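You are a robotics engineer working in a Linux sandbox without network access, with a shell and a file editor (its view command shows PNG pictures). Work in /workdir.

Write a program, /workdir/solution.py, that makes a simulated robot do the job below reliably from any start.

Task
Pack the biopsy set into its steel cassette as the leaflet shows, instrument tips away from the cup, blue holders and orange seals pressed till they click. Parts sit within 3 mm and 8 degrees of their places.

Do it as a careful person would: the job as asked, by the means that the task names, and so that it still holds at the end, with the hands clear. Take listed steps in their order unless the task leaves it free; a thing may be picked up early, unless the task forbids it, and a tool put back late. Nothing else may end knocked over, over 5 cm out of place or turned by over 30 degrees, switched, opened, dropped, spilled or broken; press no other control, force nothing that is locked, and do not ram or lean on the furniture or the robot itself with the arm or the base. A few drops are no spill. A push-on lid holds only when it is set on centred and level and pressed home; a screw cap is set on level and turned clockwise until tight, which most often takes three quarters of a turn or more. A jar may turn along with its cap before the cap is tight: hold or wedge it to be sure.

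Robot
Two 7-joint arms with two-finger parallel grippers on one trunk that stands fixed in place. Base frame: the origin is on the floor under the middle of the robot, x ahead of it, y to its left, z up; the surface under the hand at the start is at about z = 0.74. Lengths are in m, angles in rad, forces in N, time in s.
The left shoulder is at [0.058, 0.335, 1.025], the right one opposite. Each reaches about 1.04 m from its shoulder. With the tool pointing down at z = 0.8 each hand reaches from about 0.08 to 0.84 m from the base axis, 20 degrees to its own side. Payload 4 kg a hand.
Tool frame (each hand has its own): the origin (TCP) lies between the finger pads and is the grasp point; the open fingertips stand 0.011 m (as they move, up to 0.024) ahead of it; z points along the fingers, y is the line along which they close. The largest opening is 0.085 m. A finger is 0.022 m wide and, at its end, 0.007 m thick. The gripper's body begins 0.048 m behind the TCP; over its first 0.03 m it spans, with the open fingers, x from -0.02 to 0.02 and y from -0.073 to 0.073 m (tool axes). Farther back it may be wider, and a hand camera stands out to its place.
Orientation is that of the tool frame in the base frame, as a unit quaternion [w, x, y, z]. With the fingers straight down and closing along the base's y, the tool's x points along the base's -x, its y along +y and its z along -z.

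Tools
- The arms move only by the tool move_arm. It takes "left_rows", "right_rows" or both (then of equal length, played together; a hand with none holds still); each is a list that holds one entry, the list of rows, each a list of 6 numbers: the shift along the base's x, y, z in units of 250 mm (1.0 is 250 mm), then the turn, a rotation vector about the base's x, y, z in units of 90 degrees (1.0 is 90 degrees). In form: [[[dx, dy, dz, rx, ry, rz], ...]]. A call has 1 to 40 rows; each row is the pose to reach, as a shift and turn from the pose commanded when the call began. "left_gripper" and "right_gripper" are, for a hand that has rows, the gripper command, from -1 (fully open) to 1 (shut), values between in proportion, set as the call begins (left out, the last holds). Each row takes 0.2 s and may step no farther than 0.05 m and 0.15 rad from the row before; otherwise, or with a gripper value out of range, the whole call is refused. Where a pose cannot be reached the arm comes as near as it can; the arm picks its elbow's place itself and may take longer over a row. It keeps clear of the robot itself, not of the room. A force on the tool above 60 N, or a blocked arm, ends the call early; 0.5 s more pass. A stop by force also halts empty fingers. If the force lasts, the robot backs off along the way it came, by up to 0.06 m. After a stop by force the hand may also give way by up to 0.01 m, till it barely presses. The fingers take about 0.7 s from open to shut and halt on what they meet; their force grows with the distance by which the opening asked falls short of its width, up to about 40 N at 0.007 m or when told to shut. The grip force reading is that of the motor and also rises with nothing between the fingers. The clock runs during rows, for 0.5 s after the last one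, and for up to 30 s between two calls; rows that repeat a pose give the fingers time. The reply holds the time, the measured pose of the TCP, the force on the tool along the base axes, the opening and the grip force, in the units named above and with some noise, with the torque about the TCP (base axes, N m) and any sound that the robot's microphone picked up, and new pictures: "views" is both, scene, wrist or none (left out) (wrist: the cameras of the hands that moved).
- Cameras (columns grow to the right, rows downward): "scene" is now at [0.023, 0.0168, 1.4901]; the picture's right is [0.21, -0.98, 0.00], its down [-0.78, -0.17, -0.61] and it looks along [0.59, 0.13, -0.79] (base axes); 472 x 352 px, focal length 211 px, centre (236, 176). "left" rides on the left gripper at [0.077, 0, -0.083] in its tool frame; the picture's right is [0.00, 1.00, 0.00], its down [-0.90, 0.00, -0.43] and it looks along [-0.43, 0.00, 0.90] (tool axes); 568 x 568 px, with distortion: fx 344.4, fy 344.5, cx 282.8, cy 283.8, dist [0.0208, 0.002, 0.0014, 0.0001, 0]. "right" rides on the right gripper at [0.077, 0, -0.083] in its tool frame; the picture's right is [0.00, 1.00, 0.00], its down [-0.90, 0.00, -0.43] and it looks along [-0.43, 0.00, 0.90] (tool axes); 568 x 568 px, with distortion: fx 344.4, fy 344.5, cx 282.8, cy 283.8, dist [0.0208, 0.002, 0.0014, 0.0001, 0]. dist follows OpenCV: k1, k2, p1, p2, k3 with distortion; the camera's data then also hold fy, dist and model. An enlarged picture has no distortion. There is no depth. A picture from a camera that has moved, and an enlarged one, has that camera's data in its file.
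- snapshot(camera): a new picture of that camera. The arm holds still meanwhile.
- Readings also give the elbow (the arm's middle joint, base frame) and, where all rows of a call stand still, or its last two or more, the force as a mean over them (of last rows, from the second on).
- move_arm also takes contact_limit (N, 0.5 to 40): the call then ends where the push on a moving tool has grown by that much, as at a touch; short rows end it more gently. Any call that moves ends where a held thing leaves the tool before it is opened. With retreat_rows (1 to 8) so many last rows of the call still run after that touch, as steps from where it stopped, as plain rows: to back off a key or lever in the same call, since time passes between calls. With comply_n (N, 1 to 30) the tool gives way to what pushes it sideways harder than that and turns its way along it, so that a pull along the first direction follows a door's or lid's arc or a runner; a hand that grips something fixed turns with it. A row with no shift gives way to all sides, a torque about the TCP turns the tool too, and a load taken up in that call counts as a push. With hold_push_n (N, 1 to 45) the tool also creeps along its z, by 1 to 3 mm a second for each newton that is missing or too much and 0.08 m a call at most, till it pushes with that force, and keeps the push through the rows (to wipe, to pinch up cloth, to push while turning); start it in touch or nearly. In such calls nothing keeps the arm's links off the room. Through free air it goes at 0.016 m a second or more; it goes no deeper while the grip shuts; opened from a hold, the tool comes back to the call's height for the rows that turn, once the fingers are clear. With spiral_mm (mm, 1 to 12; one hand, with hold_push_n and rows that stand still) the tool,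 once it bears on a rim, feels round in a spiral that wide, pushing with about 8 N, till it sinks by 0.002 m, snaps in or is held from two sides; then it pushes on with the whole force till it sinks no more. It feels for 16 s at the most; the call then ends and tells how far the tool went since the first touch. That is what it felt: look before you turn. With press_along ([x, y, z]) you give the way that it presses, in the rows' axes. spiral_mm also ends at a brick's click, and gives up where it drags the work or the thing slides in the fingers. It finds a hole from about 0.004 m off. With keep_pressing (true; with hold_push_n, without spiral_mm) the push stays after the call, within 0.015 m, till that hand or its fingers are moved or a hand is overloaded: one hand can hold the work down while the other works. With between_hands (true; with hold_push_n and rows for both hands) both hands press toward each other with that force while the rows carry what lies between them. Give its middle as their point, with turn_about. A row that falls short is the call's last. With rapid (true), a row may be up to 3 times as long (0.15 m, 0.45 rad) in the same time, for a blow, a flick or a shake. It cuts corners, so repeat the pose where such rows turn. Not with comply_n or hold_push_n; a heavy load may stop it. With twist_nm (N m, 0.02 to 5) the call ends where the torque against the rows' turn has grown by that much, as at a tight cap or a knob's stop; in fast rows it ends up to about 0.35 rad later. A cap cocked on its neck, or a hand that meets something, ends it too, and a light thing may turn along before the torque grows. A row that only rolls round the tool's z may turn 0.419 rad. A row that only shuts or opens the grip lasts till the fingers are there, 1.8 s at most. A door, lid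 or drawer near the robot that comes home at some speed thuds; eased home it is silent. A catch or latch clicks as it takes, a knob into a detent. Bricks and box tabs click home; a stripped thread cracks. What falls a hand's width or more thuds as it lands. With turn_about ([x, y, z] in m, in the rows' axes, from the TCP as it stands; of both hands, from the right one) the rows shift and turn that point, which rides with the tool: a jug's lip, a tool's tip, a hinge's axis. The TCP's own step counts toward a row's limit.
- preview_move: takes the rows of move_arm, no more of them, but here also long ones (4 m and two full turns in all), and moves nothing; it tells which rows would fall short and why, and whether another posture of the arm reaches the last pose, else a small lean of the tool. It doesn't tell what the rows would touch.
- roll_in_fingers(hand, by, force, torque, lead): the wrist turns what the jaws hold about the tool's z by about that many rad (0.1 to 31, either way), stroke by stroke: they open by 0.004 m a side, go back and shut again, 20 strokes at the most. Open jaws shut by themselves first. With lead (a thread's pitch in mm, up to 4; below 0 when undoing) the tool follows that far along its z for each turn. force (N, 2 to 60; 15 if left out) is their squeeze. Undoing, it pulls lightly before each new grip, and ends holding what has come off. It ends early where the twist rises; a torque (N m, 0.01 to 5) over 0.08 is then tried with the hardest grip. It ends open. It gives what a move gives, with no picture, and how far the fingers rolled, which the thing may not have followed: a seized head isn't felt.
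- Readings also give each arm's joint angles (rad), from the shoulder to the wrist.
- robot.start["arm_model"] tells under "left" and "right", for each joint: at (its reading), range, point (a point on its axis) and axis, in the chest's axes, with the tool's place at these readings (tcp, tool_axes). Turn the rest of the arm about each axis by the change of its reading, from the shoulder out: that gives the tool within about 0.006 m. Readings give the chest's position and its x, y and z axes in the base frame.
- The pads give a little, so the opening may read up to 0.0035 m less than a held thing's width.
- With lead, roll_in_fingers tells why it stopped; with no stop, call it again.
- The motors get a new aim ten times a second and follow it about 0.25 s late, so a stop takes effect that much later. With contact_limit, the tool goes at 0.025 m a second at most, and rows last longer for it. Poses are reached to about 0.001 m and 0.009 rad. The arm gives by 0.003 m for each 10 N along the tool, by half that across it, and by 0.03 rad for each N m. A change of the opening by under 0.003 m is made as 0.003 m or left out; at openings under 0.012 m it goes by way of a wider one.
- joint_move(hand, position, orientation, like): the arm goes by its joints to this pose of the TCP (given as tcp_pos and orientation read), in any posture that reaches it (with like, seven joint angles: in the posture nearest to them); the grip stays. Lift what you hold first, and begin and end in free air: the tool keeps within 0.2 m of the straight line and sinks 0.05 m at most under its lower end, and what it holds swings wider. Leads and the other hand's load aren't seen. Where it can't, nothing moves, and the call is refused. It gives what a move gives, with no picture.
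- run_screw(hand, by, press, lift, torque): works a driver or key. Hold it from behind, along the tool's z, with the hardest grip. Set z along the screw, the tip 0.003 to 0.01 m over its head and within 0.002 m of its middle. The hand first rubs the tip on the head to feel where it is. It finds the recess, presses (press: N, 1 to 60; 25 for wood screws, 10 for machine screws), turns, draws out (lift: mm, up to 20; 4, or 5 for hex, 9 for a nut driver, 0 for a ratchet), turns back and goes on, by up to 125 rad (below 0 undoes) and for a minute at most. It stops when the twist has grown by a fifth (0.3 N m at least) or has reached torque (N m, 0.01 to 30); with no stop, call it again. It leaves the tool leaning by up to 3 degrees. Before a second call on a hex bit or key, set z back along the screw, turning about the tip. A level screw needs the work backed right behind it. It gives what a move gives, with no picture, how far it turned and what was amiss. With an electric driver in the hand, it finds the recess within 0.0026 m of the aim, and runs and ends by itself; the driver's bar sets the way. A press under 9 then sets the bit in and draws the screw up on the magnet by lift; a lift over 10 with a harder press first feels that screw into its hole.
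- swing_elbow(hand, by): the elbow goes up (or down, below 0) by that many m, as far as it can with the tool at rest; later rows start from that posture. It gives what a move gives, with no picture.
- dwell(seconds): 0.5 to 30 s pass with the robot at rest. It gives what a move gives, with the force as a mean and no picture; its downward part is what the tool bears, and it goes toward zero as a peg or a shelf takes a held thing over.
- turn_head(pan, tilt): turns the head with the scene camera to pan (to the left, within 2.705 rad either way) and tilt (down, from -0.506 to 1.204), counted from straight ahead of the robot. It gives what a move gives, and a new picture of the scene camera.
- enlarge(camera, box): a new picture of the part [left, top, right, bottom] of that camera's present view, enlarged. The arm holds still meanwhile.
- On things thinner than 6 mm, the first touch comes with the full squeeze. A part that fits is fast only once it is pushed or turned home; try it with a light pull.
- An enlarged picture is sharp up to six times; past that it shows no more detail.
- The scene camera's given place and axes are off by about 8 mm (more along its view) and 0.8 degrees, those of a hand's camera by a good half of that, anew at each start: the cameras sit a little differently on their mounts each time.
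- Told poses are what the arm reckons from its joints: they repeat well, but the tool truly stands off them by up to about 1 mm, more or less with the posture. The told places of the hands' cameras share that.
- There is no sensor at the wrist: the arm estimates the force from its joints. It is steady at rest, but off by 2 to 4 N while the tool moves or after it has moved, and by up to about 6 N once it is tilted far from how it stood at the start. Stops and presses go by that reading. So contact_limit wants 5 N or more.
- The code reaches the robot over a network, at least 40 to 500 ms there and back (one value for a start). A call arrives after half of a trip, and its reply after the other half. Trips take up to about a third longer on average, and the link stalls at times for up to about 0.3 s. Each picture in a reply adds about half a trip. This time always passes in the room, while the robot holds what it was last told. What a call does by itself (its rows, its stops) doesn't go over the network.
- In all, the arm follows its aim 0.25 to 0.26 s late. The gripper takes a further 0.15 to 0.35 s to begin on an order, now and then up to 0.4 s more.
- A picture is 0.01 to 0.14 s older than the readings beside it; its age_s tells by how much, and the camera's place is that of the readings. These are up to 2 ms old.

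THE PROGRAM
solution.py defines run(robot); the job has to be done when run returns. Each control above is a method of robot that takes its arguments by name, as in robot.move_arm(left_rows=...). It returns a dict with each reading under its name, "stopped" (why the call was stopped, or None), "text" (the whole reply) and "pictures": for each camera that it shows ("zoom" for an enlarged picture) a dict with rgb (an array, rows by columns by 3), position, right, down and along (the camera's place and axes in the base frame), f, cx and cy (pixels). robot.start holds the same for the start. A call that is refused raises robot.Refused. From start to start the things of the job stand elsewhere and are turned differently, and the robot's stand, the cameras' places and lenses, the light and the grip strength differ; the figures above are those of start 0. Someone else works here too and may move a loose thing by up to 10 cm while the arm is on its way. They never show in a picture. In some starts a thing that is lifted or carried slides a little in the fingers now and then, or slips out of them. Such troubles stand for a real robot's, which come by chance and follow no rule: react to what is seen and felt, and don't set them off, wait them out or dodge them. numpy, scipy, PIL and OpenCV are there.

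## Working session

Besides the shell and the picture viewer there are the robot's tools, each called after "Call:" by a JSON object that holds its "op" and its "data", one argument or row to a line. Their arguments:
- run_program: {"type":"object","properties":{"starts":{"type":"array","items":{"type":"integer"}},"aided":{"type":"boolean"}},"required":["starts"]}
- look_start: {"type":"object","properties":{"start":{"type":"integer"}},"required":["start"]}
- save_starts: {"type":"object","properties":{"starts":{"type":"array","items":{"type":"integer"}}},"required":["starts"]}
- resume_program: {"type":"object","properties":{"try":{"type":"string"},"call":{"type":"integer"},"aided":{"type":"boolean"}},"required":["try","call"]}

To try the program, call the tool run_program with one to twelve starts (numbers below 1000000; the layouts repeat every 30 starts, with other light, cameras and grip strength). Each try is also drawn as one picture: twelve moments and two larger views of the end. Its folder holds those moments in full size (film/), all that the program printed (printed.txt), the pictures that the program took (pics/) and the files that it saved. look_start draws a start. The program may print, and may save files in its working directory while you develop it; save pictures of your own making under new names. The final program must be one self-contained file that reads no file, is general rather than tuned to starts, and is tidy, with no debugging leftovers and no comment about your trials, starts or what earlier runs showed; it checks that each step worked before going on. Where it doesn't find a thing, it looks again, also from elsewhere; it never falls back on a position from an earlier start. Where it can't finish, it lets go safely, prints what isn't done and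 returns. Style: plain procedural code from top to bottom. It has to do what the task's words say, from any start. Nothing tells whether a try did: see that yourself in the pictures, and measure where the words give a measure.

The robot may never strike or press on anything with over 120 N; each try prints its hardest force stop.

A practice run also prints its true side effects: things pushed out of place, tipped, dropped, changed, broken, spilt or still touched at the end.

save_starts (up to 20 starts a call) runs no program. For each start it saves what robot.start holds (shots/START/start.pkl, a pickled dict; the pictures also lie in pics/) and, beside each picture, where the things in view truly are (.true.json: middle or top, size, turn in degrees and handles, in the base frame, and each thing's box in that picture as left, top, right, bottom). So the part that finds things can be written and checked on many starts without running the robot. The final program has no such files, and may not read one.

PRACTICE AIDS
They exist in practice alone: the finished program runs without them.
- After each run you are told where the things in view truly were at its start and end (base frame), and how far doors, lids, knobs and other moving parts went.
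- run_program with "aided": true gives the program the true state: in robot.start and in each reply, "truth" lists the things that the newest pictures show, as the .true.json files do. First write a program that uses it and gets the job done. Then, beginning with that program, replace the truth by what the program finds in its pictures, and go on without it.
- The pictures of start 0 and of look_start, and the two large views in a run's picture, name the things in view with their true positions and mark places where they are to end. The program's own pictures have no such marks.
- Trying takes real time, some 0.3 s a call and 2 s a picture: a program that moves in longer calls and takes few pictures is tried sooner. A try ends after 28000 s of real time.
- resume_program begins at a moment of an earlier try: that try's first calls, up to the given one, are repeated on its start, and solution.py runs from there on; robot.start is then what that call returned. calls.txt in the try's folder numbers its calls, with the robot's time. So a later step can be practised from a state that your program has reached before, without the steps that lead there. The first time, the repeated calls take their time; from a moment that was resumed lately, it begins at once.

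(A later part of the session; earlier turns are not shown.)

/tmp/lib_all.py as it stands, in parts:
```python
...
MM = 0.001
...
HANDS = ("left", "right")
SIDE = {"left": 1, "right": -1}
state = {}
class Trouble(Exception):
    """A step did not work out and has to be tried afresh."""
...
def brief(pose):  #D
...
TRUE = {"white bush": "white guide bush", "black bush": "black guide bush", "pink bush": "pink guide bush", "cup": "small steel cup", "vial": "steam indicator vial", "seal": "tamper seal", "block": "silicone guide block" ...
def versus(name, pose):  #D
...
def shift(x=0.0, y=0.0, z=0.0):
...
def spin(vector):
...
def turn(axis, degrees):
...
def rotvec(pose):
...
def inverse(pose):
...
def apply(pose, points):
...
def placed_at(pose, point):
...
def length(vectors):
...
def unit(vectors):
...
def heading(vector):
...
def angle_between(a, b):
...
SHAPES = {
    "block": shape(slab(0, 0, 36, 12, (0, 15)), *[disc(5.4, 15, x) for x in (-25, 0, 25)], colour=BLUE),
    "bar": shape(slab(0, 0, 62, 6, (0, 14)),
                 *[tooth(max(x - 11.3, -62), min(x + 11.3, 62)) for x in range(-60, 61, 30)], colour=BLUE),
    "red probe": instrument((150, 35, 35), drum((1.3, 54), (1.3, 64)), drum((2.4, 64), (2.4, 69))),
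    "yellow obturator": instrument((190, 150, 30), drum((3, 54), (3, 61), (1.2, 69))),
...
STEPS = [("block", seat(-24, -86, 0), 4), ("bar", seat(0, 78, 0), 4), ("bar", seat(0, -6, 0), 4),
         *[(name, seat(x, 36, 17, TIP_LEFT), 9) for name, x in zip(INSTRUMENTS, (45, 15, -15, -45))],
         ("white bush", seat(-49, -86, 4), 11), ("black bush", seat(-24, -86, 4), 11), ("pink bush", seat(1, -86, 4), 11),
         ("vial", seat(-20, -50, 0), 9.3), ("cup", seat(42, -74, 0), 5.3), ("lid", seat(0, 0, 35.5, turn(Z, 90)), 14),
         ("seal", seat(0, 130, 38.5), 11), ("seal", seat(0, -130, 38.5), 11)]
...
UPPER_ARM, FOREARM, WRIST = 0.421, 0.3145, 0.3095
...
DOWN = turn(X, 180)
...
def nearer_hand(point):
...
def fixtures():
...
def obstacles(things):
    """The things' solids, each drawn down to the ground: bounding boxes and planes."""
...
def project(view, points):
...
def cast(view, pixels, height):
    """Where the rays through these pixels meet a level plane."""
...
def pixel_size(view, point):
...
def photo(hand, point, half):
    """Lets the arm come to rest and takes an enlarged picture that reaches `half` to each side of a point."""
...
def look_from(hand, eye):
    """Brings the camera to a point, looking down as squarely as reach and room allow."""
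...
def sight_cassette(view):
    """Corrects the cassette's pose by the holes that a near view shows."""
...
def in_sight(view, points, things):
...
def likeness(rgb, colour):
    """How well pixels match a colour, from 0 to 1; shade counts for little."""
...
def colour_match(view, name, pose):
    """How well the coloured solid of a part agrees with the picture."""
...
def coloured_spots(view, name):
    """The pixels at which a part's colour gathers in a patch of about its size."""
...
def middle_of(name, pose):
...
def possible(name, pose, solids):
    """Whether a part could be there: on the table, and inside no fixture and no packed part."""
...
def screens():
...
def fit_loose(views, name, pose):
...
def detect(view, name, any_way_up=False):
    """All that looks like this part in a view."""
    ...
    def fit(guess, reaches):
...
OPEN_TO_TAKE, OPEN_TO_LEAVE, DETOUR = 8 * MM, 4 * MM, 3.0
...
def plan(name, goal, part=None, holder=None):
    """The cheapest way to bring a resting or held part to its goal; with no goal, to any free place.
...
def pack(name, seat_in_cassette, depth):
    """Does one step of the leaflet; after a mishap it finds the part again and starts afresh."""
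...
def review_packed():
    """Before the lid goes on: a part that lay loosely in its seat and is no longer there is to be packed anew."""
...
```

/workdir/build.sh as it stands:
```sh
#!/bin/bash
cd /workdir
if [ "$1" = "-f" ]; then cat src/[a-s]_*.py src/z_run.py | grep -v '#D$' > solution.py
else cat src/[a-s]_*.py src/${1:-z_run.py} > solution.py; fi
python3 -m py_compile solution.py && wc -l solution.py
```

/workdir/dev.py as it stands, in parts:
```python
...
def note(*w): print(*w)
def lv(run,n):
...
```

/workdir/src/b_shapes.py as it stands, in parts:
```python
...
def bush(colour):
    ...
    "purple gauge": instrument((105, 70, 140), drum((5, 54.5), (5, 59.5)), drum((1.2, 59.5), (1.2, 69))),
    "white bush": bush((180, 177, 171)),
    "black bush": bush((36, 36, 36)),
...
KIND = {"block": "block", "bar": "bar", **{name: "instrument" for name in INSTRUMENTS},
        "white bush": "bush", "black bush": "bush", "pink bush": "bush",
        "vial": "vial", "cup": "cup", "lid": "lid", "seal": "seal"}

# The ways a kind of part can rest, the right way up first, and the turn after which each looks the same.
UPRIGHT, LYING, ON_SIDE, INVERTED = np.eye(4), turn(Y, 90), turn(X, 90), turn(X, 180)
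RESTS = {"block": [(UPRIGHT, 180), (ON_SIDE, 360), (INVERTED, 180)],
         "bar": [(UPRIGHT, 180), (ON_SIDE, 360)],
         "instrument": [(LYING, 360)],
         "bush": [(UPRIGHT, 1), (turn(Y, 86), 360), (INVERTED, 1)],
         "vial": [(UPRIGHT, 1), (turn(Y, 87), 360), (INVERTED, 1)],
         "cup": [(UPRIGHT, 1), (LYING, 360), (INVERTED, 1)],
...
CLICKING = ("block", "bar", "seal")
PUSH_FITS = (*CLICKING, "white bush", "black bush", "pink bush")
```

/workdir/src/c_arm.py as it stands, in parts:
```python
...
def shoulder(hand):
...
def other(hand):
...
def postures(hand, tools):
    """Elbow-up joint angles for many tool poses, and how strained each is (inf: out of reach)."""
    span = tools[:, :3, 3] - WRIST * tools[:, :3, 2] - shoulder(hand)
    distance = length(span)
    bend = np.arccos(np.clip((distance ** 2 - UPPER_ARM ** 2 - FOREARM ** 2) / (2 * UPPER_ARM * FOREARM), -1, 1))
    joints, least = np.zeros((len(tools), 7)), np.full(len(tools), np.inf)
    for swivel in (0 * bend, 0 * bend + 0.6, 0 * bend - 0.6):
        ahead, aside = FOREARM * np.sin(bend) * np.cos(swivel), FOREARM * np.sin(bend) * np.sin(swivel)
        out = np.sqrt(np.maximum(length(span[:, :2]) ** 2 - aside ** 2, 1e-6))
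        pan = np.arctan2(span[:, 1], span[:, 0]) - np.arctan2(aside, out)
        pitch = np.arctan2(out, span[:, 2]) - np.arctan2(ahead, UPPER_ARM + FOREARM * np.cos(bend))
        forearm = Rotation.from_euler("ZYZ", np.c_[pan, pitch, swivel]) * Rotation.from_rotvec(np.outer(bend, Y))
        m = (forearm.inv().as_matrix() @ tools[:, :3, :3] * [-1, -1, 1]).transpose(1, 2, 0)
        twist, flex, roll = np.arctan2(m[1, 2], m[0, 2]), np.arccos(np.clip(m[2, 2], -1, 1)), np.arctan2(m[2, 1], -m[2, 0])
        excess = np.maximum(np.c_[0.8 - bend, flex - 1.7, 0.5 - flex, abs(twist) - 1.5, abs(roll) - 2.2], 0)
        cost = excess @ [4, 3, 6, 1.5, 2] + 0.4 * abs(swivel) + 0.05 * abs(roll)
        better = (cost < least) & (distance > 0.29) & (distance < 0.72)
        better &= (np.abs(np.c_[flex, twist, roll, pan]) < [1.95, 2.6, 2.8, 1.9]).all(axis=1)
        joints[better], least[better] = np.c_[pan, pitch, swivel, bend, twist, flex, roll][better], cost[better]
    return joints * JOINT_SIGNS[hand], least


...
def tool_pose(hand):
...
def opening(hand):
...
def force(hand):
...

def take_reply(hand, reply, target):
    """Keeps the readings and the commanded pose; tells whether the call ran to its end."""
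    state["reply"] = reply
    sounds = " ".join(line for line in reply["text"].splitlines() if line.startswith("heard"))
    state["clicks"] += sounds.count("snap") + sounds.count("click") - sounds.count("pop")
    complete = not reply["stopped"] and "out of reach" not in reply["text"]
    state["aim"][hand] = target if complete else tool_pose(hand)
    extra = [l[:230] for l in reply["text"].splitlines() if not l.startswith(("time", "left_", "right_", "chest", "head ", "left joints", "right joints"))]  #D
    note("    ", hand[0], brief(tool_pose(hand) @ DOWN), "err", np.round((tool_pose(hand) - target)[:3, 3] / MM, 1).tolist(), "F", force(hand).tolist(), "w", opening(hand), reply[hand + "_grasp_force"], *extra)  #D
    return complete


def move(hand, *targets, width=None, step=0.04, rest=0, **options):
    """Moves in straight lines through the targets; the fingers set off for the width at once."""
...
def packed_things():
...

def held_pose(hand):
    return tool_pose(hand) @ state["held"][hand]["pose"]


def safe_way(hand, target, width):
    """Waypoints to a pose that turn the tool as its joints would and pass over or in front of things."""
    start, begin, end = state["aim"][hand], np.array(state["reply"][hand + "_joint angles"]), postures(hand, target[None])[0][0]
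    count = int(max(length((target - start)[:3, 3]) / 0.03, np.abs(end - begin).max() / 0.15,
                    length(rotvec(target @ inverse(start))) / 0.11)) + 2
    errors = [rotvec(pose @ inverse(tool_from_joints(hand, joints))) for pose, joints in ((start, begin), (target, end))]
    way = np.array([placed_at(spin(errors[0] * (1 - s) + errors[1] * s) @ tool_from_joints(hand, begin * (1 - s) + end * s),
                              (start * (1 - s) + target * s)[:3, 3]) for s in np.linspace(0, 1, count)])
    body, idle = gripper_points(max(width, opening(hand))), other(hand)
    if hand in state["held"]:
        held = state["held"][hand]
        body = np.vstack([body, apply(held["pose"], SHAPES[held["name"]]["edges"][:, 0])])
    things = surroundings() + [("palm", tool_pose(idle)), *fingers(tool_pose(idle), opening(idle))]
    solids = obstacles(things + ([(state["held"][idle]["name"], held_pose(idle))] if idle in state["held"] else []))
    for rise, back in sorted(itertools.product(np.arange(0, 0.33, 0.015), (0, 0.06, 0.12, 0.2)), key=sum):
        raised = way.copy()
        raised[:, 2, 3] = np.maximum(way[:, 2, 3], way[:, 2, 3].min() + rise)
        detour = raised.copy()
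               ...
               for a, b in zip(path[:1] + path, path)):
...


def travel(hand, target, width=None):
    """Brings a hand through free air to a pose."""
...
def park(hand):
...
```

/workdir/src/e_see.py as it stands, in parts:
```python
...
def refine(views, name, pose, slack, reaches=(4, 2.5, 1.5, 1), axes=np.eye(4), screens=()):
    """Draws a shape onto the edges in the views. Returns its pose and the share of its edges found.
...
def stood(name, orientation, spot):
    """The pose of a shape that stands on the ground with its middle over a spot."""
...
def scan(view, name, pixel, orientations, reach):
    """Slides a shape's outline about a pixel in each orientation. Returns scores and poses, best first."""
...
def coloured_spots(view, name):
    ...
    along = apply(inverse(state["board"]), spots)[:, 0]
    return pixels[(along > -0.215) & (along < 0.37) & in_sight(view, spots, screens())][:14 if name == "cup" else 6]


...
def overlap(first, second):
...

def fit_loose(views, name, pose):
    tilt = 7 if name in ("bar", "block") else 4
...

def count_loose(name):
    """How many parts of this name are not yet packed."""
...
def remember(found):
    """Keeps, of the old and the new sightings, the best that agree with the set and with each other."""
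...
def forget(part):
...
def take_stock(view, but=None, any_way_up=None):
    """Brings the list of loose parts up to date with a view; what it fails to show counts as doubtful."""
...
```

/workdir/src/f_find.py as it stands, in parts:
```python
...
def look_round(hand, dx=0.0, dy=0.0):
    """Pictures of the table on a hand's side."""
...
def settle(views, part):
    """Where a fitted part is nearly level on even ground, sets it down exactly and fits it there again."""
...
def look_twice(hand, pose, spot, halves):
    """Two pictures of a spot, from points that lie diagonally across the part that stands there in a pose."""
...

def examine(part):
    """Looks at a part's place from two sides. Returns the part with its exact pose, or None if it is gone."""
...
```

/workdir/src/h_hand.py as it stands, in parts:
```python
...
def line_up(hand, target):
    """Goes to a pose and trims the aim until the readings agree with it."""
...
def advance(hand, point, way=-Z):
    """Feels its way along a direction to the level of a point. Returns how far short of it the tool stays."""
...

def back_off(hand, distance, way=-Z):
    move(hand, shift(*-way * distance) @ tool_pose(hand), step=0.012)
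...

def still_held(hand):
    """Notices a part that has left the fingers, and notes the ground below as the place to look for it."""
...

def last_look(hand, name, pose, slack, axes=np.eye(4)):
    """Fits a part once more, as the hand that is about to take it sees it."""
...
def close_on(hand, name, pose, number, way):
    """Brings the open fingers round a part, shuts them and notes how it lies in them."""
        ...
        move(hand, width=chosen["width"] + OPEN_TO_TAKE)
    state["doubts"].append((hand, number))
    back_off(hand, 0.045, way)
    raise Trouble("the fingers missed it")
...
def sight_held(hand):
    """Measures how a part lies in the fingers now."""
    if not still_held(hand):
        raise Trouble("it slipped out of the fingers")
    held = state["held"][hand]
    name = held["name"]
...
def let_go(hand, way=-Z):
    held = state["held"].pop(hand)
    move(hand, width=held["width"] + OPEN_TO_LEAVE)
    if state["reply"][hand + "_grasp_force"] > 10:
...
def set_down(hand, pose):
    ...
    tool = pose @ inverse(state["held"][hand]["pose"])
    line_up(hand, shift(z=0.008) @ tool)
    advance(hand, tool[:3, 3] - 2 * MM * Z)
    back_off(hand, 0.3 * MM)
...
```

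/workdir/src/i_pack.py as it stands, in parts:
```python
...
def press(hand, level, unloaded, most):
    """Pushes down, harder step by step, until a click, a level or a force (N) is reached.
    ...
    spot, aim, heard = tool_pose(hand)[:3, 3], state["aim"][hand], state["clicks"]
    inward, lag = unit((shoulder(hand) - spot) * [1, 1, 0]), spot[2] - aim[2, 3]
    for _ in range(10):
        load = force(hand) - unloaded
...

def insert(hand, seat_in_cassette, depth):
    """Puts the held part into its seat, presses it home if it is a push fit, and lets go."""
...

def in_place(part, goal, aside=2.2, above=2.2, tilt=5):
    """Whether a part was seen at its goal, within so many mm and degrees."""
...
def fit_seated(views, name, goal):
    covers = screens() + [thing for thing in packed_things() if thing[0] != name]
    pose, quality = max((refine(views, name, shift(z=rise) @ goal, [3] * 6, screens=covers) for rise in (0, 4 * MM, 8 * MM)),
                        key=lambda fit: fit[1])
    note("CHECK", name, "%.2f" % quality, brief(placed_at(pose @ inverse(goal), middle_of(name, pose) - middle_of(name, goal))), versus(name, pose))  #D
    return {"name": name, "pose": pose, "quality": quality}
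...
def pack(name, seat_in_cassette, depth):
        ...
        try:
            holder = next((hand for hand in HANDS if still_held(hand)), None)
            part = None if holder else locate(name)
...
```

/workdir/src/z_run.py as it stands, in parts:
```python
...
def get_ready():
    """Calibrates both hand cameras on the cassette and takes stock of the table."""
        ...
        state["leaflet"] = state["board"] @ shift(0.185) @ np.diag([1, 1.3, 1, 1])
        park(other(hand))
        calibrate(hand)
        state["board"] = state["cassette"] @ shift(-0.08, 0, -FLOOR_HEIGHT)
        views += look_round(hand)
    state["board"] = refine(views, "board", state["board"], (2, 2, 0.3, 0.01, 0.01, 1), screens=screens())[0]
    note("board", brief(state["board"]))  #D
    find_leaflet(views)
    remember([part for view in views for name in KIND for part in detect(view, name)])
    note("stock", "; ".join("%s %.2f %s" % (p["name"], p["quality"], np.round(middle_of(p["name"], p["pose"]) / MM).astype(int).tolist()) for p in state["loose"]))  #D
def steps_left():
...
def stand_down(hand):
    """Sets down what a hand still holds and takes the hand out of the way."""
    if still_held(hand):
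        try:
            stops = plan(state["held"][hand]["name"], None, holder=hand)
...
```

View /workdir/m.png

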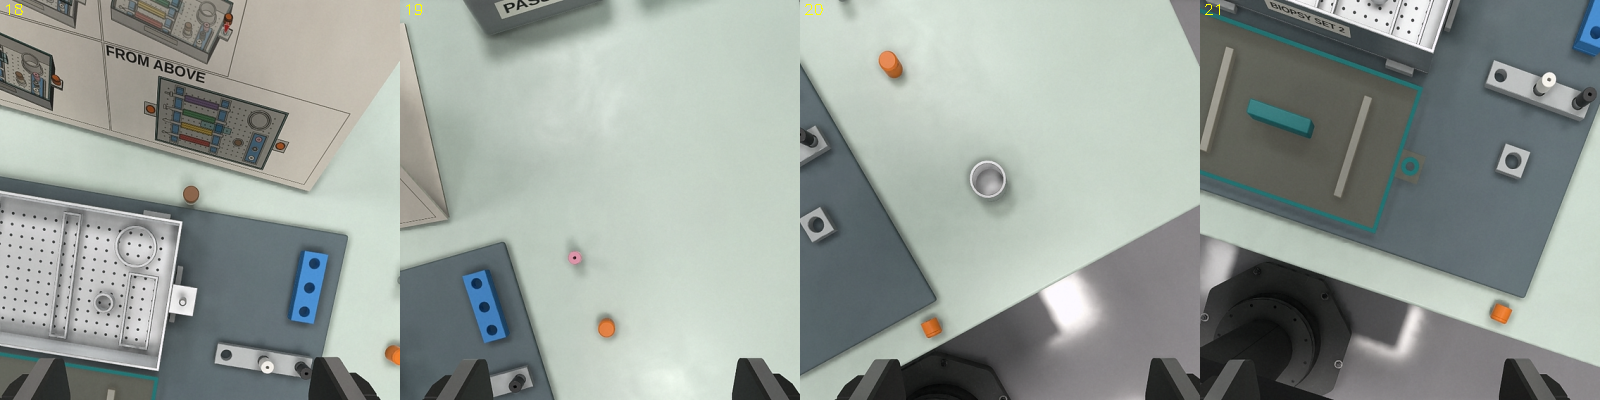

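```bash
cd /workdir && cat > wb.py <<'EOF'
from dev import *
R='020_start36'
state.update(lv(R,22)['state'])
name='white bush'
true=shift(0.560,-0.325,0.762-0.0145)
for n in (18,21):
    v=lv(R,n); v['camera']=v['told']@state['skew'][v['hand']]
    u=project(v,middle_of(name,true)); print(n,'true px',u, 'rgb top',v['rgb'][tuple(project(v,apply(true,np.array([0.004,0,0.029])))[::-1].astype(int))])
    print(' spots',coloured_spots(v,name).astype(int).tolist())
    f=fit_loose([v],name,true); print(' fit',f['quality'],brief(f['pose']),'match',colour_match(v,name,f['pose']),possible(name,f['pose'],obstacles(fixtures())))
    print(' det',[(round(p['quality'],2),np.round(middle_of(name,p['pose'])/MM).tolist()) for p in detect(v,name)])
EOF
python3 wb.py; grep -E " stock " runs/020_start36/log.txt | grep -o -E "^ *[0-9.]+|white bush [0-9.]+ \[[^]]*\]" | paste - - | head -20; python3 plan3.py 020_start36 319 seal 2>&1 | cut -c1-400
```

```text
18 true px [377.75 519.55] rgb top [237.89 234.4  227.53]
 spots [[312, 494], [436, 512], [310, 510], [412, 526], [412, 512], [334, 512]]
 fit 0.8677523534383633 [560.1, -325.6, 746.0] [-1.1, 0.6, 0.4] match 0.8090433 True
 det [(np.float64(0.49), [565.0, -280.0, 755.0]), (np.float64(0.49), [565.0, -280.0, 755.0]), (np.float64(0.52), [565.0, -296.0, 756.0])]
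21 true px [490.81 119.86] rgb top [246.85 241.26 234.7 ]
 spots [[428, 236], [450, 244], [436, 212], [460, 220], [420, 92], [540, 160]]
 fit 0.7891953752445726 [562.2, -324.9, 746.1] [-0.4, -0.0, 0.2] match 0.80594295 True
 det [(np.float64(0.31), [483.0, -318.0, 770.0]), (np.float64(0.31), [483.0, -318.0, 770.0]), (np.float64(0.31), [483.0, -318.0, 770.0]), (np.float64(0.37), [549.0, -278.0, 771.0]), (np.float64(0.46), [558.0, -280.0, 755.0])]
 126.5	white bush 0.52 [565, -296, 756]
 164.5	white bush 0.48 [451, -225, 755]
 209.3	white bush 0.48 [451, -225, 755]
 288.1	white bush 0.48 [451, -225, 755]
 374.4	white bush 0.48 [451, -225, 755]
 441.7	white bush 0.48 [451, -225, 755]
 504.9	white bush 0.48 [451, -225, 755]
 568.8	white bush 0.48 [451, -225, 755]
 630.2	white bush 0.43 [496, -172, 755]
 640.5	white bush 0.34 [410, -172, 755]
 651.4	white bush 0.33 [443, -158, 755]
 661.4	white bush 0.37 [562, -206, 761]
 672.3	white bush 0.58 [484, -319, 755]
 683.5	white bush 0.48 [409, -169, 753]
 694.0	white bush 0.32 [448, -171, 755]
 704.0	white bush 0.36 [409, -28, 755]
 715.1	white bush 0.44 [464, -65, 755]
 725.1	white bush 0.56 [389, -168, 755]
 736.4	white bush 0.36 [427, -171, 755]
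 745.9	 752.6
leaflet [225.5, -31.8, -0.0] [0.0, -0.0, -5.7]
[351.1, -371.4, 749.0] [-121.9, 5.0, 127.7] [-184.7, -271.7, 9.0] [-121.8, 5.1, 127.7] tilt 87.31473639772258
145 [(-5.2, 'table', 3, 12, 0.6), (-5.2, 'table', 19, 0, 0.7), (-2.6, 'table', 5, 12, 0.6), (-2.6, 'table', 17, 0, 0.6), (-2.4, 'table', 6, 12, 0.4), (-1.7, 'table', 2, 12, 0.0), (-1.7, 'table', 20, 0, 1.2), (-1.7, 'table', 22, 0, 1.4)]
plan seal 4.06 30 | take left g17 2.4 [327, -369, 768, -53, 2, 167] | seat left g17 1.7 [617, -211, 816, -41, -41, -83]
```

```bash
cd /workdir && cat > wr.py <<'EOF'
from dev import *
import re
pts=[]
for f in glob.glob('runs/0[12][0789]_*/log.txt'):
    for l in open(f):
        m=re.search(r' ([lr]) (\[.*?\]) (\[.*?\]) err',l)
        if m:
            s=1 if m.group(1)=='l' else -1
            t=shift(*np.array(eval(m.group(2)))*MM)@spin(np.radians(eval(m.group(3))))@DOWN
            w=t[:3,3]-WRIST*t[:3,2]; pts.append([w[0],w[1]*s,w[2],'other arm' in l, 'out of reach' in l, int(re.search(r'start(\d+)',f).group(1))])
p=np.array(pts,float); ok=p[(p[:,4]==0)&(p[:,5]!=36)]
for y in np.arange(-0.4,0.7,0.1):
    s=ok[(ok[:,1]>=y)&(ok[:,1]<y+0.1)]
    if len(s): i=s[:,0].argmin(); print('y %.1f n %d minx %.3f z %.2f'%(y,len(s),s[i,0],s[i,2]))
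print(p[p[:,4]==1][:,[0,1,2,3,5]].round(3))
EOF
python3 wr.py
cat > rank.py <<'EOF'
from dev import *
import re
def spots(view,name,colour,shade=0.6):
    middle = cast(view, [len(view["rgb"]) / 2] * 2, state["board"][2, 3] + 15 * MM)[0]
    scale = pixel_size(view, middle)
    small = cv2.resize(view["rgb"], None, fx=0.5, fy=0.5, interpolation=cv2.INTER_AREA)
    like = likeness(small, colour)
    sigma = np.ptp(SHAPES[name]["solids"][0]["corners"], axis=0).max() / 4 / (2 * scale)
    gathered = cv2.GaussianBlur(like, (0, 0), sigma) - cv2.GaussianBlur(like, (0, 0), 2.5 * sigma)
    peaks = (gathered >= cv2.dilate(gathered, np.ones((2 * int(1.5 * sigma) + 3,) * 2))) & (gathered > 0.025)
    pixels = (np.argwhere(peaks)[np.argsort(-gathered[peaks]), ::-1] * 2 + 0.5).reshape(-1, 2)
    sp = cast(view, pixels, middle[2])
    along = apply(inverse(state["board"]), sp)[:, 0]
    return pixels[(along > -0.215) & (along < 0.37) & in_sight(view, sp, screens())]
opts={'white bush':[(180,177,171),(215,211,205),(245,241,235)],'black bush':[(36,36,36),(25,25,25)],'cup':[(130,130,130),(160,160,160)],'vial':[(95,67,48)],'pink bush':[(158,104,120)]}
res={}
for d in sorted(glob.glob('runs/019*')+glob.glob('runs/020*')+glob.glob('runs/017*')):
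    R=d[5:]; ns=[]
    for l in open(d+'/log.txt'):
        m=re.search(r'photo (\d+) right',l)
        if m: ns.append(int(m.group(1)))
        if ' stock ' in l: break
    st=lv(R,ns[-1]+1)['state']
    for name,cols in opts.items():
        for c in cols:
            ranks=[]
            for n in ns[-4:]:
                v=lv(R,n); state.update(st)
                t=[t for t in v['state']['truth'] or [] if t['name']==TRUE[name]]
                if not t: continue
                p=np.array(t[0]['centre'])+[0,0,0.007*(t[0]['tilt']<45)*(name!='cup')]
                if not in_sight(v,p[None],screens())[0]: continue
                s=spots(v,name,c); dd=length(s-project(v,p))*pixel_size(v,p)/MM if len(s) else np.array([99])
                i=np.flatnonzero(dd<(14 if name=='cup' else 9)); ranks.append(int(i[0]) if len(i) else 99)
            res.setdefault((name,c),[]).append('/'.join(map(str,sorted(ranks))))
for k,v in res.items(): print(k,' '.join(v))
EOF
python3 rank.py
```

```text
y -0.3 n 59 minx 0.416 z 1.09
y -0.2 n 552 minx 0.310 z 1.07
y -0.1 n 1282 minx 0.306 z 1.11
y -0.0 n 2509 minx 0.253 z 1.19
y 0.1 n 1663 minx 0.247 z 1.19
y 0.2 n 1193 minx 0.272 z 1.20
y 0.3 n 859 minx 0.268 z 1.31
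y 0.4 n 216 minx 0.278 z 1.31
y 0.5 n 440 minx 0.379 z 1.34
[[ 0.7  -0.01  1.16  0.    7.  ]
 [ 0.69 -0.01  1.18  0.    7.  ]
 [ 0.14 -0.28  1.09  1.   36.  ]
 [ 0.16 -0.34  1.08  1.   36.  ]
 [ 0.16 -0.34  1.08  1.   36.  ]
 [ 0.16 -0.34  1.08  1.   36.  ]
 [ 0.16 -0.34  1.11  1.   36.  ]
 [ 0.16 -0.34  1.08  1.   36.  ]
 [ 0.16 -0.34  1.08  1.   36.  ]
 [ 0.16 -0.34  1.08  1.   36.  ]
 [ 0.16 -0.34  1.08  1.   36.  ]
 [ 0.16 -0.34  1.08  1.   36.  ]
 [ 0.16 -0.34  1.08  1.   36.  ]]
('white bush', (180, 177, 171)) 0/99/99/99 0/0/99 0/0/1 0/0 0/0/0 0/99 0/6/8/99 0/0/0 0/0/0 0/1/6 0/0/4 7/99 0/3/8/99 0/99 0/0/99 0/0/99 0/0/0/99 0/0/0 0/0/0
('white bush', (215, 211, 205)) 0/99/99/99 0/99/99 0/0/99 0/0 0/0/0 0/99 0/1/8/99 0/0/0 0/0/0 0/0/0 0/0/99 0/99 0/1/7/99 0/99 0/0/99 0/0/0 0/0/0/99 0/0/0 0/0/0
('white bush', (245, 241, 235)) 0/99/99/99 0/1/99 0/0/99 0/0 0/0/0 0/99 0/0/99/99 0/0/0 0/0/0 0/0/1 0/0/99 0/99 0/0/4/99 0/99 0/0/99 0/0/0 0/0/0/99 0/0/0 0/0/0
('black bush', (36, 36, 36)) 0/0 0/0/0 0/0/0/0 0/0 0/99 0/99/99 0/0 0/0 0/0 0/0/0 0/0/0/0 0/0/0/0 0/0 0/0/0 0/0 0/99 0/0 0/0 0/0/0
('black bush', (25, 25, 25)) 0/0 0/0/0 0/0/0/0 0/0 0/99 0/99/99 0/0 0/0 0/0 0/0/0 0/0/0/0 0/0/0/0 0/0 0/0/0 0/0 0/99 0/0 0/0 0/0/0
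('cup', (130, 130, 130)) 4/99 5 0 0/0 0/99/99 99/99 1/3 4 0 6 0 0 1/4 1 0/0 0/99/99 6 0 6
('cup', (160, 160, 160)) 5/99 9 8 1/2 0/99/99 99/99 1/7 4 0 11 1 1 4/8 6 1/1 0/99/99 7 1 6
('vial', (95, 67, 48)) 0/0 0 0 0/0 0/0 0/0 0 0/0 0 0 0 0 0 0/0 0/0 0/0 0/0 0 0
('pink bush', (158, 104, 120)) 0/0 0 0/0 0 0 0/0 0/0 0/0 0 0 0/0/0 0 0/0 0/0 0 0 0/0 0 0
```

```bash
cd /workdir && cat > qd.py <<'EOF'
import re,glob,numpy as np
T={};F={};C={};L={};H={}
kind=lambda n: 'instr' if n.split()[0] in('red','green','yellow','purple') else n
for f in sorted(glob.glob('runs/0[12][0789]_*/log.txt')):
    for l in open(f):
        m=re.search(r' examine (.*?) (\d\.\d\d/.*?) \[.*TRUE est-true (\[.*?\])',l)
        if m:
            q=max(map(float,re.findall(r'(\d\.\d\d)/',m.group(2)))); e=np.linalg.norm(eval(m.group(3)))
            (T if e<8 else F).setdefault(kind(m.group(1)),[]).append(q)
        for tag,D in (('CHECK',C),('last look',L),('in hand',H)):
            m=re.search(r' %s (.*?) (\d\.\d\d) '%tag,l)
            if m: D.setdefault(kind(m.group(1)),[]).append(float(m.group(2)))
for nm,D in (('true',T),('false',F),('check',C),('last',L),('hand',H)):
    print(nm)
    for k,v in D.items(): print('  %-11s'%k,len(v),np.percentile(v,[0,5,25,50,100]).round(2))
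EOF
python3 qd.py; grep -n -E "photo|CHECK" runs/020_start38/log.txt | awk '$2>1030 && $2<1052' | cut -c1-150
```

```text
true
  block       20 [0.63 0.63 0.7  0.81 0.87]
  bar         46 [0.47 0.61 0.7  0.76 0.91]
  instr       73 [0.48 0.5  0.54 0.58 0.72]
  white bush  18 [0.55 0.64 0.72 0.76 0.88]
  black bush  24 [0.59 0.59 0.69 0.74 0.85]
  pink bush   18 [0.54 0.64 0.68 0.72 0.81]
  vial        18 [0.51 0.52 0.56 0.6  0.74]
  cup         20 [0.46 0.49 0.55 0.56 0.62]
  lid         18 [0.58 0.59 0.61 0.64 0.69]
  seal        42 [0.63 0.66 0.74 0.78 0.94]
false
  seal        1 [0. 0. 0. 0. 0.]
  cup         2 [0.03 0.03 0.03 0.04 0.04]
  black bush  2 [0.   0.   0.01 0.02 0.05]
  white bush  74 [0.05 0.08 0.24 0.28 0.4 ]
  block       1 [0.13 0.13 0.13 0.13 0.13]
check
  instr       161 [0.47 0.56 0.6  0.64 0.75]
  white bush  20 [0.87 0.87 0.89 0.89 0.91]
  black bush  20 [0.79 0.8  0.81 0.81 0.83]
  pink bush   20 [0.84 0.86 0.87 0.87 0.89]
  vial        40 [0.54 0.58 0.62 0.65 0.7 ]
  cup         40 [0.55 0.57 0.62 0.65 0.71]
  lid         20 [0.69 0.7  0.71 0.72 0.74]
  bar         16 [0.2  0.68 0.86 0.87 0.89]
  seal        6 [0.9  0.9  0.92 0.93 0.96]
  block       2 [0.87 0.87 0.88 0.89 0.91]
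last
  block       23 [0.86 0.87 0.89 0.91 0.95]
  bar         84 [0.03 0.68 0.79 0.84 0.92]
  instr       81 [0.34 0.43 0.55 0.63 0.77]
  white bush  20 [0.77 0.79 0.82 0.84 0.91]
  black bush  27 [0.01 0.72 0.8  0.84 0.91]
  pink bush   20 [0.79 0.79 0.84 0.86 0.93]
  vial        20 [0.67 0.68 0.71 0.73 0.86]
  cup         22 [0.05 0.46 0.54 0.6  0.72]
  lid         20 [0.44 0.47 0.58 0.66 0.72]
  seal        39 [0.02 0.84 0.91 0.93 0.99]
hand
  block       22 [0.76 0.84 0.87 0.88 0.9 ]
  bar         82 [0.48 0.62 0.7  0.74 0.88]
  instr       81 [0.4  0.49 0.57 0.63 0.78]
  white bush  20 [0.79 0.8  0.82 0.84 0.88]
  black bush  25 [0.78 0.8  0.82 0.85 0.9 ]
  pink bush   20 [0.77 0.8  0.84 0.86 0.9 ]
  vial        20 [0.57 0.59 0.66 0.72 0.79]
  cup         20 [0.62 0.66 0.7  0.76 0.82]
  lid         20 [0.36 0.41 0.46 0.48 0.56]
  seal        38 [0.64 0.76 0.8  0.83 0.93]
```

```bash
cd /workdir && cp -r src /tmp/src_020 && python3 - <<'EOF'
def sub(p,a,b,n=1):
    s=open(p).read(); assert s.count(a)>=1,(p,a); open(p,'w').write(s.replace(a,b) if n==0 else s.replace(a,b,n))
sub('src/b_shapes.py','bush((180, 177, 171))','bush((210, 206, 200))')
sub('src/b_shapes.py','''
# The ways a kind''','''
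# The share of its edges that two views of a kind of part usually show.
USUAL_FIT = {"block": 0.78, "bar": 0.75, "instrument": 0.58, "bush": 0.74, "vial": 0.6, "cup": 0.56, "lid": 0.63, "seal": 0.77}

# The ways a kind''')
sub('src/e_see.py','[:14 if name == "cup" else 6]','[:14 if name in ("cup", "white bush") else 6]')
# wrist clear of the trunk and the other shoulder
sub('src/c_arm.py','''    joints, least = np.zeros((len(tools), 7)), np.full(len(tools), np.inf)
''','''    clear_of_trunk = span[:, 0] > 0.14 + 0.55 * np.clip(-span[:, 1] * SIDE[hand] - 0.4, 0, 0.3)
    joints, least = np.zeros((len(tools), 7)), np.full(len(tools), np.inf)
''')
sub('src/c_arm.py','better = (cost < least) & (distance > 0.29) & (distance < 0.72)','better = (cost < least) & (distance > 0.29) & (distance < 0.72) & clear_of_trunk')
# loss of a part is noticed after every move
sub('src/c_arm.py','''def take_reply(hand, reply, target):
    """Keeps the readings and the commanded pose; tells whether the call ran to its end."""''','''def held_pose(hand):
    return tool_pose(hand) @ state["held"][hand]["pose"]


def check_grips():
    """Notices a part that has left the fingers, and notes the ground below as the place to look for it."""
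    for hand, held in list(state["held"].items()):
        if opening(hand) < held["width"] - 6 * MM:
            pose = stood(held["name"], RESTS[KIND[held["name"]]][0][0], middle_of(held["name"], held_pose(hand)))
            del state["held"][hand]
            if not state["held"]:
                state["loose"].append({"name": held["name"], "pose": pose, "quality": 1, "leeway": 0.1})
                note("LOST", held["name"])  #D
                raise Trouble("it slipped out of the fingers")


def take_reply(hand, reply, target):
    """Keeps the readings and the commanded pose; tells whether the call ran to its end."""''')
sub('src/c_arm.py','''*extra)  #D
    return complete''','''*extra)  #D
    check_grips()
    return complete''')
sub('src/c_arm.py','''def held_pose(hand):
    return tool_pose(hand) @ state["held"][hand]["pose"]


def safe_way''','''def safe_way''')
s=open('src/h_hand.py').read()
a=s.index('def still_held'); b=s.index('def last_look'); s=s[:a]+s[b:]
s=s.replace('''    if not still_held(hand):
        raise Trouble("it slipped out of the fingers")
''','')
s=s.replace('''    held = state["held"].pop(hand)
    move(hand, width=held["width"] + OPEN_TO_LEAVE)''','''    held = state["held"].pop(hand, {"width": opening(hand)})
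    move(hand, width=held["width"] + OPEN_TO_LEAVE)''')
s=s.replace('''    state["doubts"].append((hand, number))
    back_off''','''    back_off''')
s=s.replace('''    park(other(hand))
    travel(hand, shift(z=0.045) @ pose @ chosen["pose"], width=chosen["width"] + OPEN_TO_TAKE)
    seen = last_look(hand, name, part["pose"], (1.5, 1.5, 0.3, 0.3, 0.3, 1.5))
    close_on(hand, name, seen @ inverse(part["pose"]) @ pose, number, -Z)
    forget(part)
''','''    park(other(hand))
    state["doubts"].append((hand, number))
    travel(hand, shift(z=0.045) @ pose @ chosen["pose"], width=chosen["width"] + OPEN_TO_TAKE)
    seen = last_look(hand, name, part["pose"], (1.5, 1.5, 0.3, 0.3, 0.3, 1.5))
    close_on(hand, name, seen @ inverse(part["pose"]) @ pose, number, -Z)
    state["doubts"].pop()
    forget(part)
''')
s=s.replace('''    line_up(hand, shift(z=0.008) @ tool)
    advance(hand, tool[:3, 3] - 2 * MM * Z)''','''    line_up(hand, shift(z=0.015) @ tool)
    advance(hand, tool[:3, 3] - 2 * MM * Z)''')
open('src/h_hand.py','w').write(s)

s=open('src/i_pack.py').read()
a=s.index('def insert'); b=s.index('def in_place')
s=s[:a]+'''def feel_for_seat(hand, tool, depth, allowance):
    """Lowers the held part onto its seat, each time a little farther aside, till it sinks to within an allowance."""
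    line_up(hand, shift(z=depth + 3 * MM) @ tool)
    above, heard = state["aim"][hand], state["clicks"]
    for hop in range(22):
        aside = shift(*turn(Z, 137.5 * hop)[:3, 1] * 0.42 * MM * np.sqrt(max(hop - 1, 0)))
        lift = [aside @ above] * 3 * (hop > 0)
        move(hand, *lift, shift(z=-max(depth + 4 * MM, 11 * MM)) @ aside @ above, step=3 * MM, rest=1)
        miss, tilt = (aside @ tool - tool_pose(hand))[:3, 3], rotvec(tool @ inverse(tool_pose(hand)))
        note("    hop", hop, np.round((tool_pose(hand) - tool)[:3, 3] / MM, 1).tolist(), np.round(np.degrees(-tilt), 1).tolist())  #D
        if state["clicks"] > heard or -miss[2] < allowance:
            note("HOPS", hop)  #D
            return
        above = placed_at(spin(0.5 * tilt * Z) @ above, above[:3, 3] + 0.6 * miss * [1, 1, 0])
    back_off(hand, depth + 0.02)
    raise Trouble("it does not go in")


def insert(hand, seat_in_cassette, depth):
    """Puts the held part into its seat, presses it home if it is a push fit, and lets go."""
    held = state["held"][hand]
    name, heard = held["name"], state["clicks"]
    held["tries"] += 1
    travel(hand, shift(z=depth + 0.012) @ state["cassette"] @ seat_in_cassette @ inverse(held["pose"]))
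    sight_held(hand)
    sight_cassette(photo(hand, (state["cassette"] @ seat_in_cassette)[:3, 3], 0.1))
    tool, unloaded = state["cassette"] @ seat_in_cassette @ inverse(held["pose"]), force(hand)
    feel_for_seat(hand, tool, depth, depth - 1.4 * MM if name in PUSH_FITS else depth / 2)
    if name in PUSH_FITS and state["clicks"] == heard:
        press(hand, tool[2, 3] - (4 * MM if name in CLICKING else 0), unloaded, 26)
    note("INSERTED", name, "%.1f" % ((tool_pose(hand) - tool)[2, 3] / MM), "clicks", state["clicks"] - heard)  #D
    back_off(hand, 0.5 * MM)
    let_go(hand)


'''+s[b:]
s=s.replace('''    inward, lag = unit((shoulder(hand) - spot) * [1, 1, 0]), spot[2] - aim[2, 3]
''','''    inward, lag = unit((shoulder(hand) - spot) * [1, 1, 0]), min(spot[2] - aim[2, 3], 3 * MM)
''')
s=s.replace('''    pose, quality = max((refine(views, name, shift(z=rise) @ goal, [3] * 6, screens=covers) for rise in (0, 4 * MM, 8 * MM)),
                        key=lambda fit: fit[1])
''','''    fits = [refine(views, name, shift(z=rise) @ goal, [3] * 6, screens=covers) for rise in (0, 4 * MM, 8 * MM)]
    pose, quality = max(fits, key=lambda fit: fit[1] - 0.02 * (fit[0] - goal)[2, 3] / MM)
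''')
s=s.replace('holder = next((hand for hand in HANDS if still_held(hand)), None)','holder = next(iter(state["held"]), None)')
open('src/i_pack.py','w').write(s)
sub('src/z_run.py','''    if still_held(hand):
        try:''','''    if hand in state["held"]:
        try:''')
EOF
cat > rv.py <<'EOF'
from dev import *
import re
R='020_start38'; last=[]
for l in open('runs/%s/log.txt'%R):
    m=re.search(r'photo (\d+)',l)
    if m: last.append(int(m.group(1)))
    if 'CHECK purple' in l and float(l.split()[0])>1000: break
print(last[-2:]); views=[lv(R,n) for n in last[-2:]]; state.update(views[1]['state'])
name='purple gauge'; goal=[g for n,g in packed_things() if n==name][0]
covers = screens() + [thing for thing in packed_things() if thing[0] != name]
ims=[]
for rise in (0,4,8):
    p,q=refine(views,name,shift(z=rise*MM)@goal,[3]*6,screens=covers); print(rise,q,brief(placed_at(p@inverse(goal),middle_of(name,p)-middle_of(name,goal))))
for v in views:
    a=np.clip(v['rgb']*1.2,0,255).astype(np.uint8)[:,:,::-1].copy(); ims.append(a)
cv2.imwrite('m.png',np.hstack(ims))
EOF
python3 rv.py
```

```text
[108, 109]
0 0.5011842851815534 [0.8, -0.4, -0.7] [-0.2, -0.2, -0.4]
4 0.42481702871473925 [0.6, -1.3, 4.8] [1.9, -0.1, -0.2]
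8 0.4298043560525304 [0.5, -1.1, 6.8] [-1.4, 0.2, 0.5]
```

View /workdir/m.png

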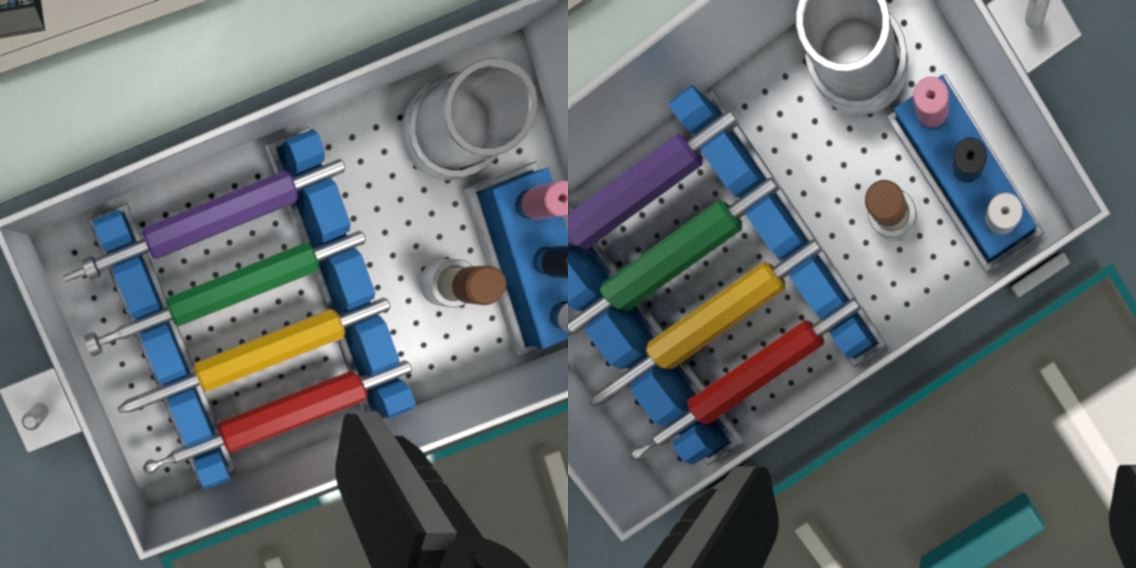

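```bash
cd /workdir && python3 - <<'EOF'
s=open('src/e_see.py').read()
a=s.index('def fit_loose'); b=s.index('def count_loose')
s=s[:a]+'''def fit_loose(views, name, pose, tilt=None):
    tilt = tilt or (7 if name in ("bar", "block") else 4)
    pose, quality = refine(views, name, pose, (5, 5, 3, tilt, tilt, 5), screens=screens())
    quality *= min(1, 0.4 + max(colour_match(view, name, pose) for view in views)) * (0.8 if pose[2, 2] < -0.7 else 1)
    return {"name": name, "pose": pose, "quality": quality}


def guess_poses(view, name, any_way_up):
    """Level poses on the ground in which a part would explain a patch of its colour, the likeliest first."""
    size = SHAPES[name]["size"]
    step, guesses = int(np.clip(0.6 / size, 3, 15)), []
    for pixel in coloured_spots(view, name):
        for rest, period in RESTS[KIND[name]][:3 if any_way_up else 1 if name == "cup" else 2]:
            ranked = scan(view, name, pixel, [turn(Z, yaw) @ rest for yaw in range(0, period, step)], 0.2 * size + 6 * MM)
            turned_round = [r for r in ranked if angle_between(r[1][:3, 2], ranked[0][1][:3, 2]) > 120]
            guesses += ranked[:1] + turned_round[:1]
    return [pose for score, pose in sorted(guesses, key=lambda guess: -guess[0])
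            if score > 0.2 and colour_match(view, name, pose) > 0.15]


def detect(view, name, any_way_up=False):
    """All that looks like this part in a view."""
    solids = obstacles(fixtures() + packed_things())
    found = [fit_loose([view], name, pose) for pose in guess_poses(view, name, any_way_up) if possible(name, pose, solids)]
    return [part for part in found if part["quality"] > 0.3 and possible(name, part["pose"], solids)]


'''+s[b:]
open('src/e_see.py','w').write(s)

s=open('src/f_find.py').read()
a=s.index('def examine')
s=s[:a]+'''def leaned(part):
    """A part's pose, leaned in several ways about its middle."""
    middle = shift(*middle_of(part["name"], part["pose"]))
    yaw = heading(max(part["pose"][:3, :3].T[::-1], key=lambda axis: length(axis[:2])))
    return [middle @ turn(turn(Z, yaw + way)[:3, 0], angle) @ inverse(middle) @ part["pose"]
            for way in (0, 90, 180, 270) for angle in (16, 34)]


def fit_astray(views, name, spot, leeway):
    """Fits for a part that may lie on top of other things or lean on them."""
    fits, solids = [], obstacles(fixtures() + packed_things())
    for view in views:
        guesses = [pose for pose in guess_poses(view, name, True) if length(middle_of(name, pose) - spot) < leeway + 0.02]
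        for pose in guesses[:8]:
            ray = view["camera"][:3, 3] - middle_of(name, pose)
            fits += [fit_loose(views, name, shift(*ray / ray[2] * rise * MM) @ pose, 10) for rise in (0, 8, 17, 27, 38, 50)]
    for count in (6, 3, 1):
        fits = sorted((fit for fit in fits if not any(overlap((name, fit["pose"]), thing) for thing in packed_things())),
                      key=lambda fit: -fit["quality"])[:count]
        fits += [fit_loose(views, name, pose, 10) for fit in fits for pose in leaned(fit)]
    return [{**fit, "quality": 0.9 * fit["quality"]} for fit in fits if possible(name, fit["pose"], solids)]


def examine(part):
    """Looks at a part's place from two sides. Returns the part with its exact pose, or None if it is not there."""
    name, spot, leeway = part["name"], middle_of(part["name"], part["pose"]), part.get("leeway", 0.025)
    usual, solids = USUAL_FIT[KIND[name]], obstacles(fixtures() + packed_things())
    views = look_twice(nearer_hand(spot), part["pose"], spot, np.maximum((0.13, 0.045 + leeway), 0.6 * SHAPES[name]["size"]))
    guesses = [part] + [guess for view in views for guess in detect(view, name, any_way_up=True)]
    fits = [fit_loose(views, name, shift(z=rise) @ guess["pose"]) for guess in guesses for rise in (0, 7 * MM)
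            if length(middle_of(name, guess["pose"]) - spot) < leeway]
    fits = [fit for fit in fits if possible(name, fit["pose"], solids)] + [{**part, "quality": 0}]
    plain = max(fit["quality"] for fit in fits)  #D
    if max(fit["quality"] for fit in fits) < 0.85 * usual:
        fits += fit_astray(views, name, spot, leeway)
    best = max(fits, key=lambda fit: fit["quality"])
    note("examine", name, "%.2f/0 %.2f/1" % (plain, best["quality"]), brief(best["pose"]), versus(name, best["pose"]))  #D
    forget(part)
    if best["quality"] < 0.62 * usual:
        state["refuted"].append((name, spot, min(part["quality"], 0.6)))
        take_stock(views[0])
        return None
    best = settle(views, best)
    note("settled", brief(best["pose"]), versus(name, best["pose"]))  #D
    remember([{**best, "quality": 2}])
    take_stock(views[0], but=name)
    found = state["loose"][0]
    found["quality"] = best["quality"]
    return found if length(middle_of(name, best["pose"]) - spot) < 0.04 else examine(found)


def locate(name):
    """Finds a loose part: where it was last seen, else round that place, else all over the table."""
    def urgency(part):
        aside = np.abs(apply(inverse(state["cassette"]), middle_of(name, part["pose"])))
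        return part["quality"] + (aside[0] < 0.08 and aside[1] < 0.145)

    for offsets in ((0, 0), (0.05, -0.13), (-0.03, 0.13)):
        for attempt in range(4):
            part = max((part for part in state["loose"] if part["name"] == name), key=urgency, default=None)
            found = part and examine(part)
            if found:
                return found
            if part and attempt == 0:
                spot = middle_of(name, part["pose"])
                look_from(nearer_hand(spot), spot + [-0.06, 0, 0.36])
                take_stock(photo(nearer_hand(spot), spot, 0.18), any_way_up=name)
        for hand in HANDS:
            for view in look_round(hand, *offsets):
                take_stock(view, any_way_up=name)
    state["refuted"] = []
    raise Trouble("it is nowhere to be seen")
'''
s+='\n\n'
open('src/f_find.py','w').write(s)
EOF
cat > src/t_drop.py <<'EOF'
# ---------------------------------------------------------------- dev harness: drops parts on purpose
EOF
cat src/z_run.py | sed -n '/^def get_ready/,/^def run/p' | head -n -1 >> src/t_drop.py
cat >> src/t_drop.py <<'EOF'
real_travel, real_locate = travel, locate
def travel(hand, target, width=None):
    todo = state.get("inject")
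    if todo is not None and hand in state["held"] and len(state["held"]) == 1 and length((target - state["cassette"] @ state["seat_now"])[:2, 3]) < 0.07:
        state["inject"] = None
        if todo == "slide":
            rng = state["rng"]; pads = shift(z=0.012)
            d = pads @ shift(rng.uniform(-4, 4) * MM, 0, rng.uniform(-5, 0) * MM) @ turn(Y, rng.uniform(-7, 7)) @ inverse(pads)
            state["held"][hand]["pose"] = d @ state["held"][hand]["pose"]
            note("INJECT slide", brief(d))
            return real_travel(hand, target, width)
        way = safe_way(hand, target, 0)
        d = np.cumsum([0] + [length((a - b)[:3, 3]) for a, b in zip(way, way[1:])])
        k = min(int(np.searchsorted(d, todo * d[-1])), len(way) - 1)
        move(hand, *way[:k + 1])
        note("INJECT drop", "%.2f" % todo, brief(held_pose(hand)))
        held = state["held"].pop(hand)
        move(hand, *(way[k + 1:k + 3] or way[-1:]), width=held["width"] + 0.012)
        state["held"][hand] = held
        move(hand, width=0)
    return real_travel(hand, target, width)


def run(robot):
    state.update(robot=robot, reply=robot.start, lens=robot.start["pictures"], clicks=0,
                 held={}, loose=[], packed=[], refuted=[], doubts=[])
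    rng = state["rng"] = np.random.default_rng(int(robot.start["pictures"]["left"]["rgb"].sum()))
    get_ready()
    reviews, failed = 0, []
    while steps_left():
        if steps_left()[0][0] == "lid" and reviews < 1:
            note("STEP review"); review_packed(); reviews += 1
        name, seat_in_cassette, depth = steps_left()[0]
        note("STEP", name)
        u = rng.uniform()
        state["inject"], state["seat_now"], state["troubles"] = (rng.uniform(0.15, 1.1) if u < P_DROP else "slide" if u < P_DROP + P_SLIDE else None), seat_in_cassette, 5
        try:
            pack(name, seat_in_cassette, depth)
        except Trouble as trouble:
            note("FAILED", trouble); failed.append(name)
            for hand in HANDS:
                stand_down(hand)
            if name in ("block", "bar", "lid") or len(failed) > 2: break
        state["packed"].append((name, seat_in_cassette))
    for hand in HANDS:
        stand_down(hand)
    print("failed:", failed)
P_DROP, P_SLIDE = 0.55, 0.15
EOF
./build.sh t_drop.py; python3 - <<'EOF'
import sys; sys.argv=['x']
exec(open('/workdir/dev.py').read())
import time
R='020_start63'
import re
last=[]
for l in open('runs/%s/log.txt'%R):
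    m=re.search(r'photo (\d+)',l)
    if m: last.append(int(m.group(1)))
    if 'examine bar' in l and float(l.split()[0])>380: break
views=[lv(R,n) for n in last[-2:]]; state.update(views[1]['state'])
t=time.time(); fits=fit_astray(views,'bar',np.array([0.664,0.077,0.765]),0.025); b=max(fits,key=lambda f:f['quality']); print(time.time()-t,b['quality'],brief(b['pose']),versus('bar',b['pose']))
v=lv('020_start36',319); state.update(v['state']); part=[p for p in state['loose'] if p['name']=='seal'][0]
plan('seal',state['cassette']@STEPS[-1][1],part)
EOF
python3 mc.py 1 60 | tail -5
```

```text
1641 solution.py
4.987060546875 0.46099897468336765 [664.9, 84.6, 774.5] [120.1, 1.9, -1.9] TRUE est-true [0.8, 0.7, 2.8] yaw 91.0 tilt 20 (est 120.1)
plan seal 10.73 602 | take right g3 2.1 [341, -371, 769, 0, 3, -5] | place right g3 1.6 [616, -310, 777, 0, 0, 90] | take right g6 2.5 [616, -326, 773, 41, -41, 83] | seat right g6 1.5 [624, -242, 818, 20, 34, -58]
Still running in the background as job /tmp/bash_jobs.1000/1e134504c0d5 (pid 5705).
```

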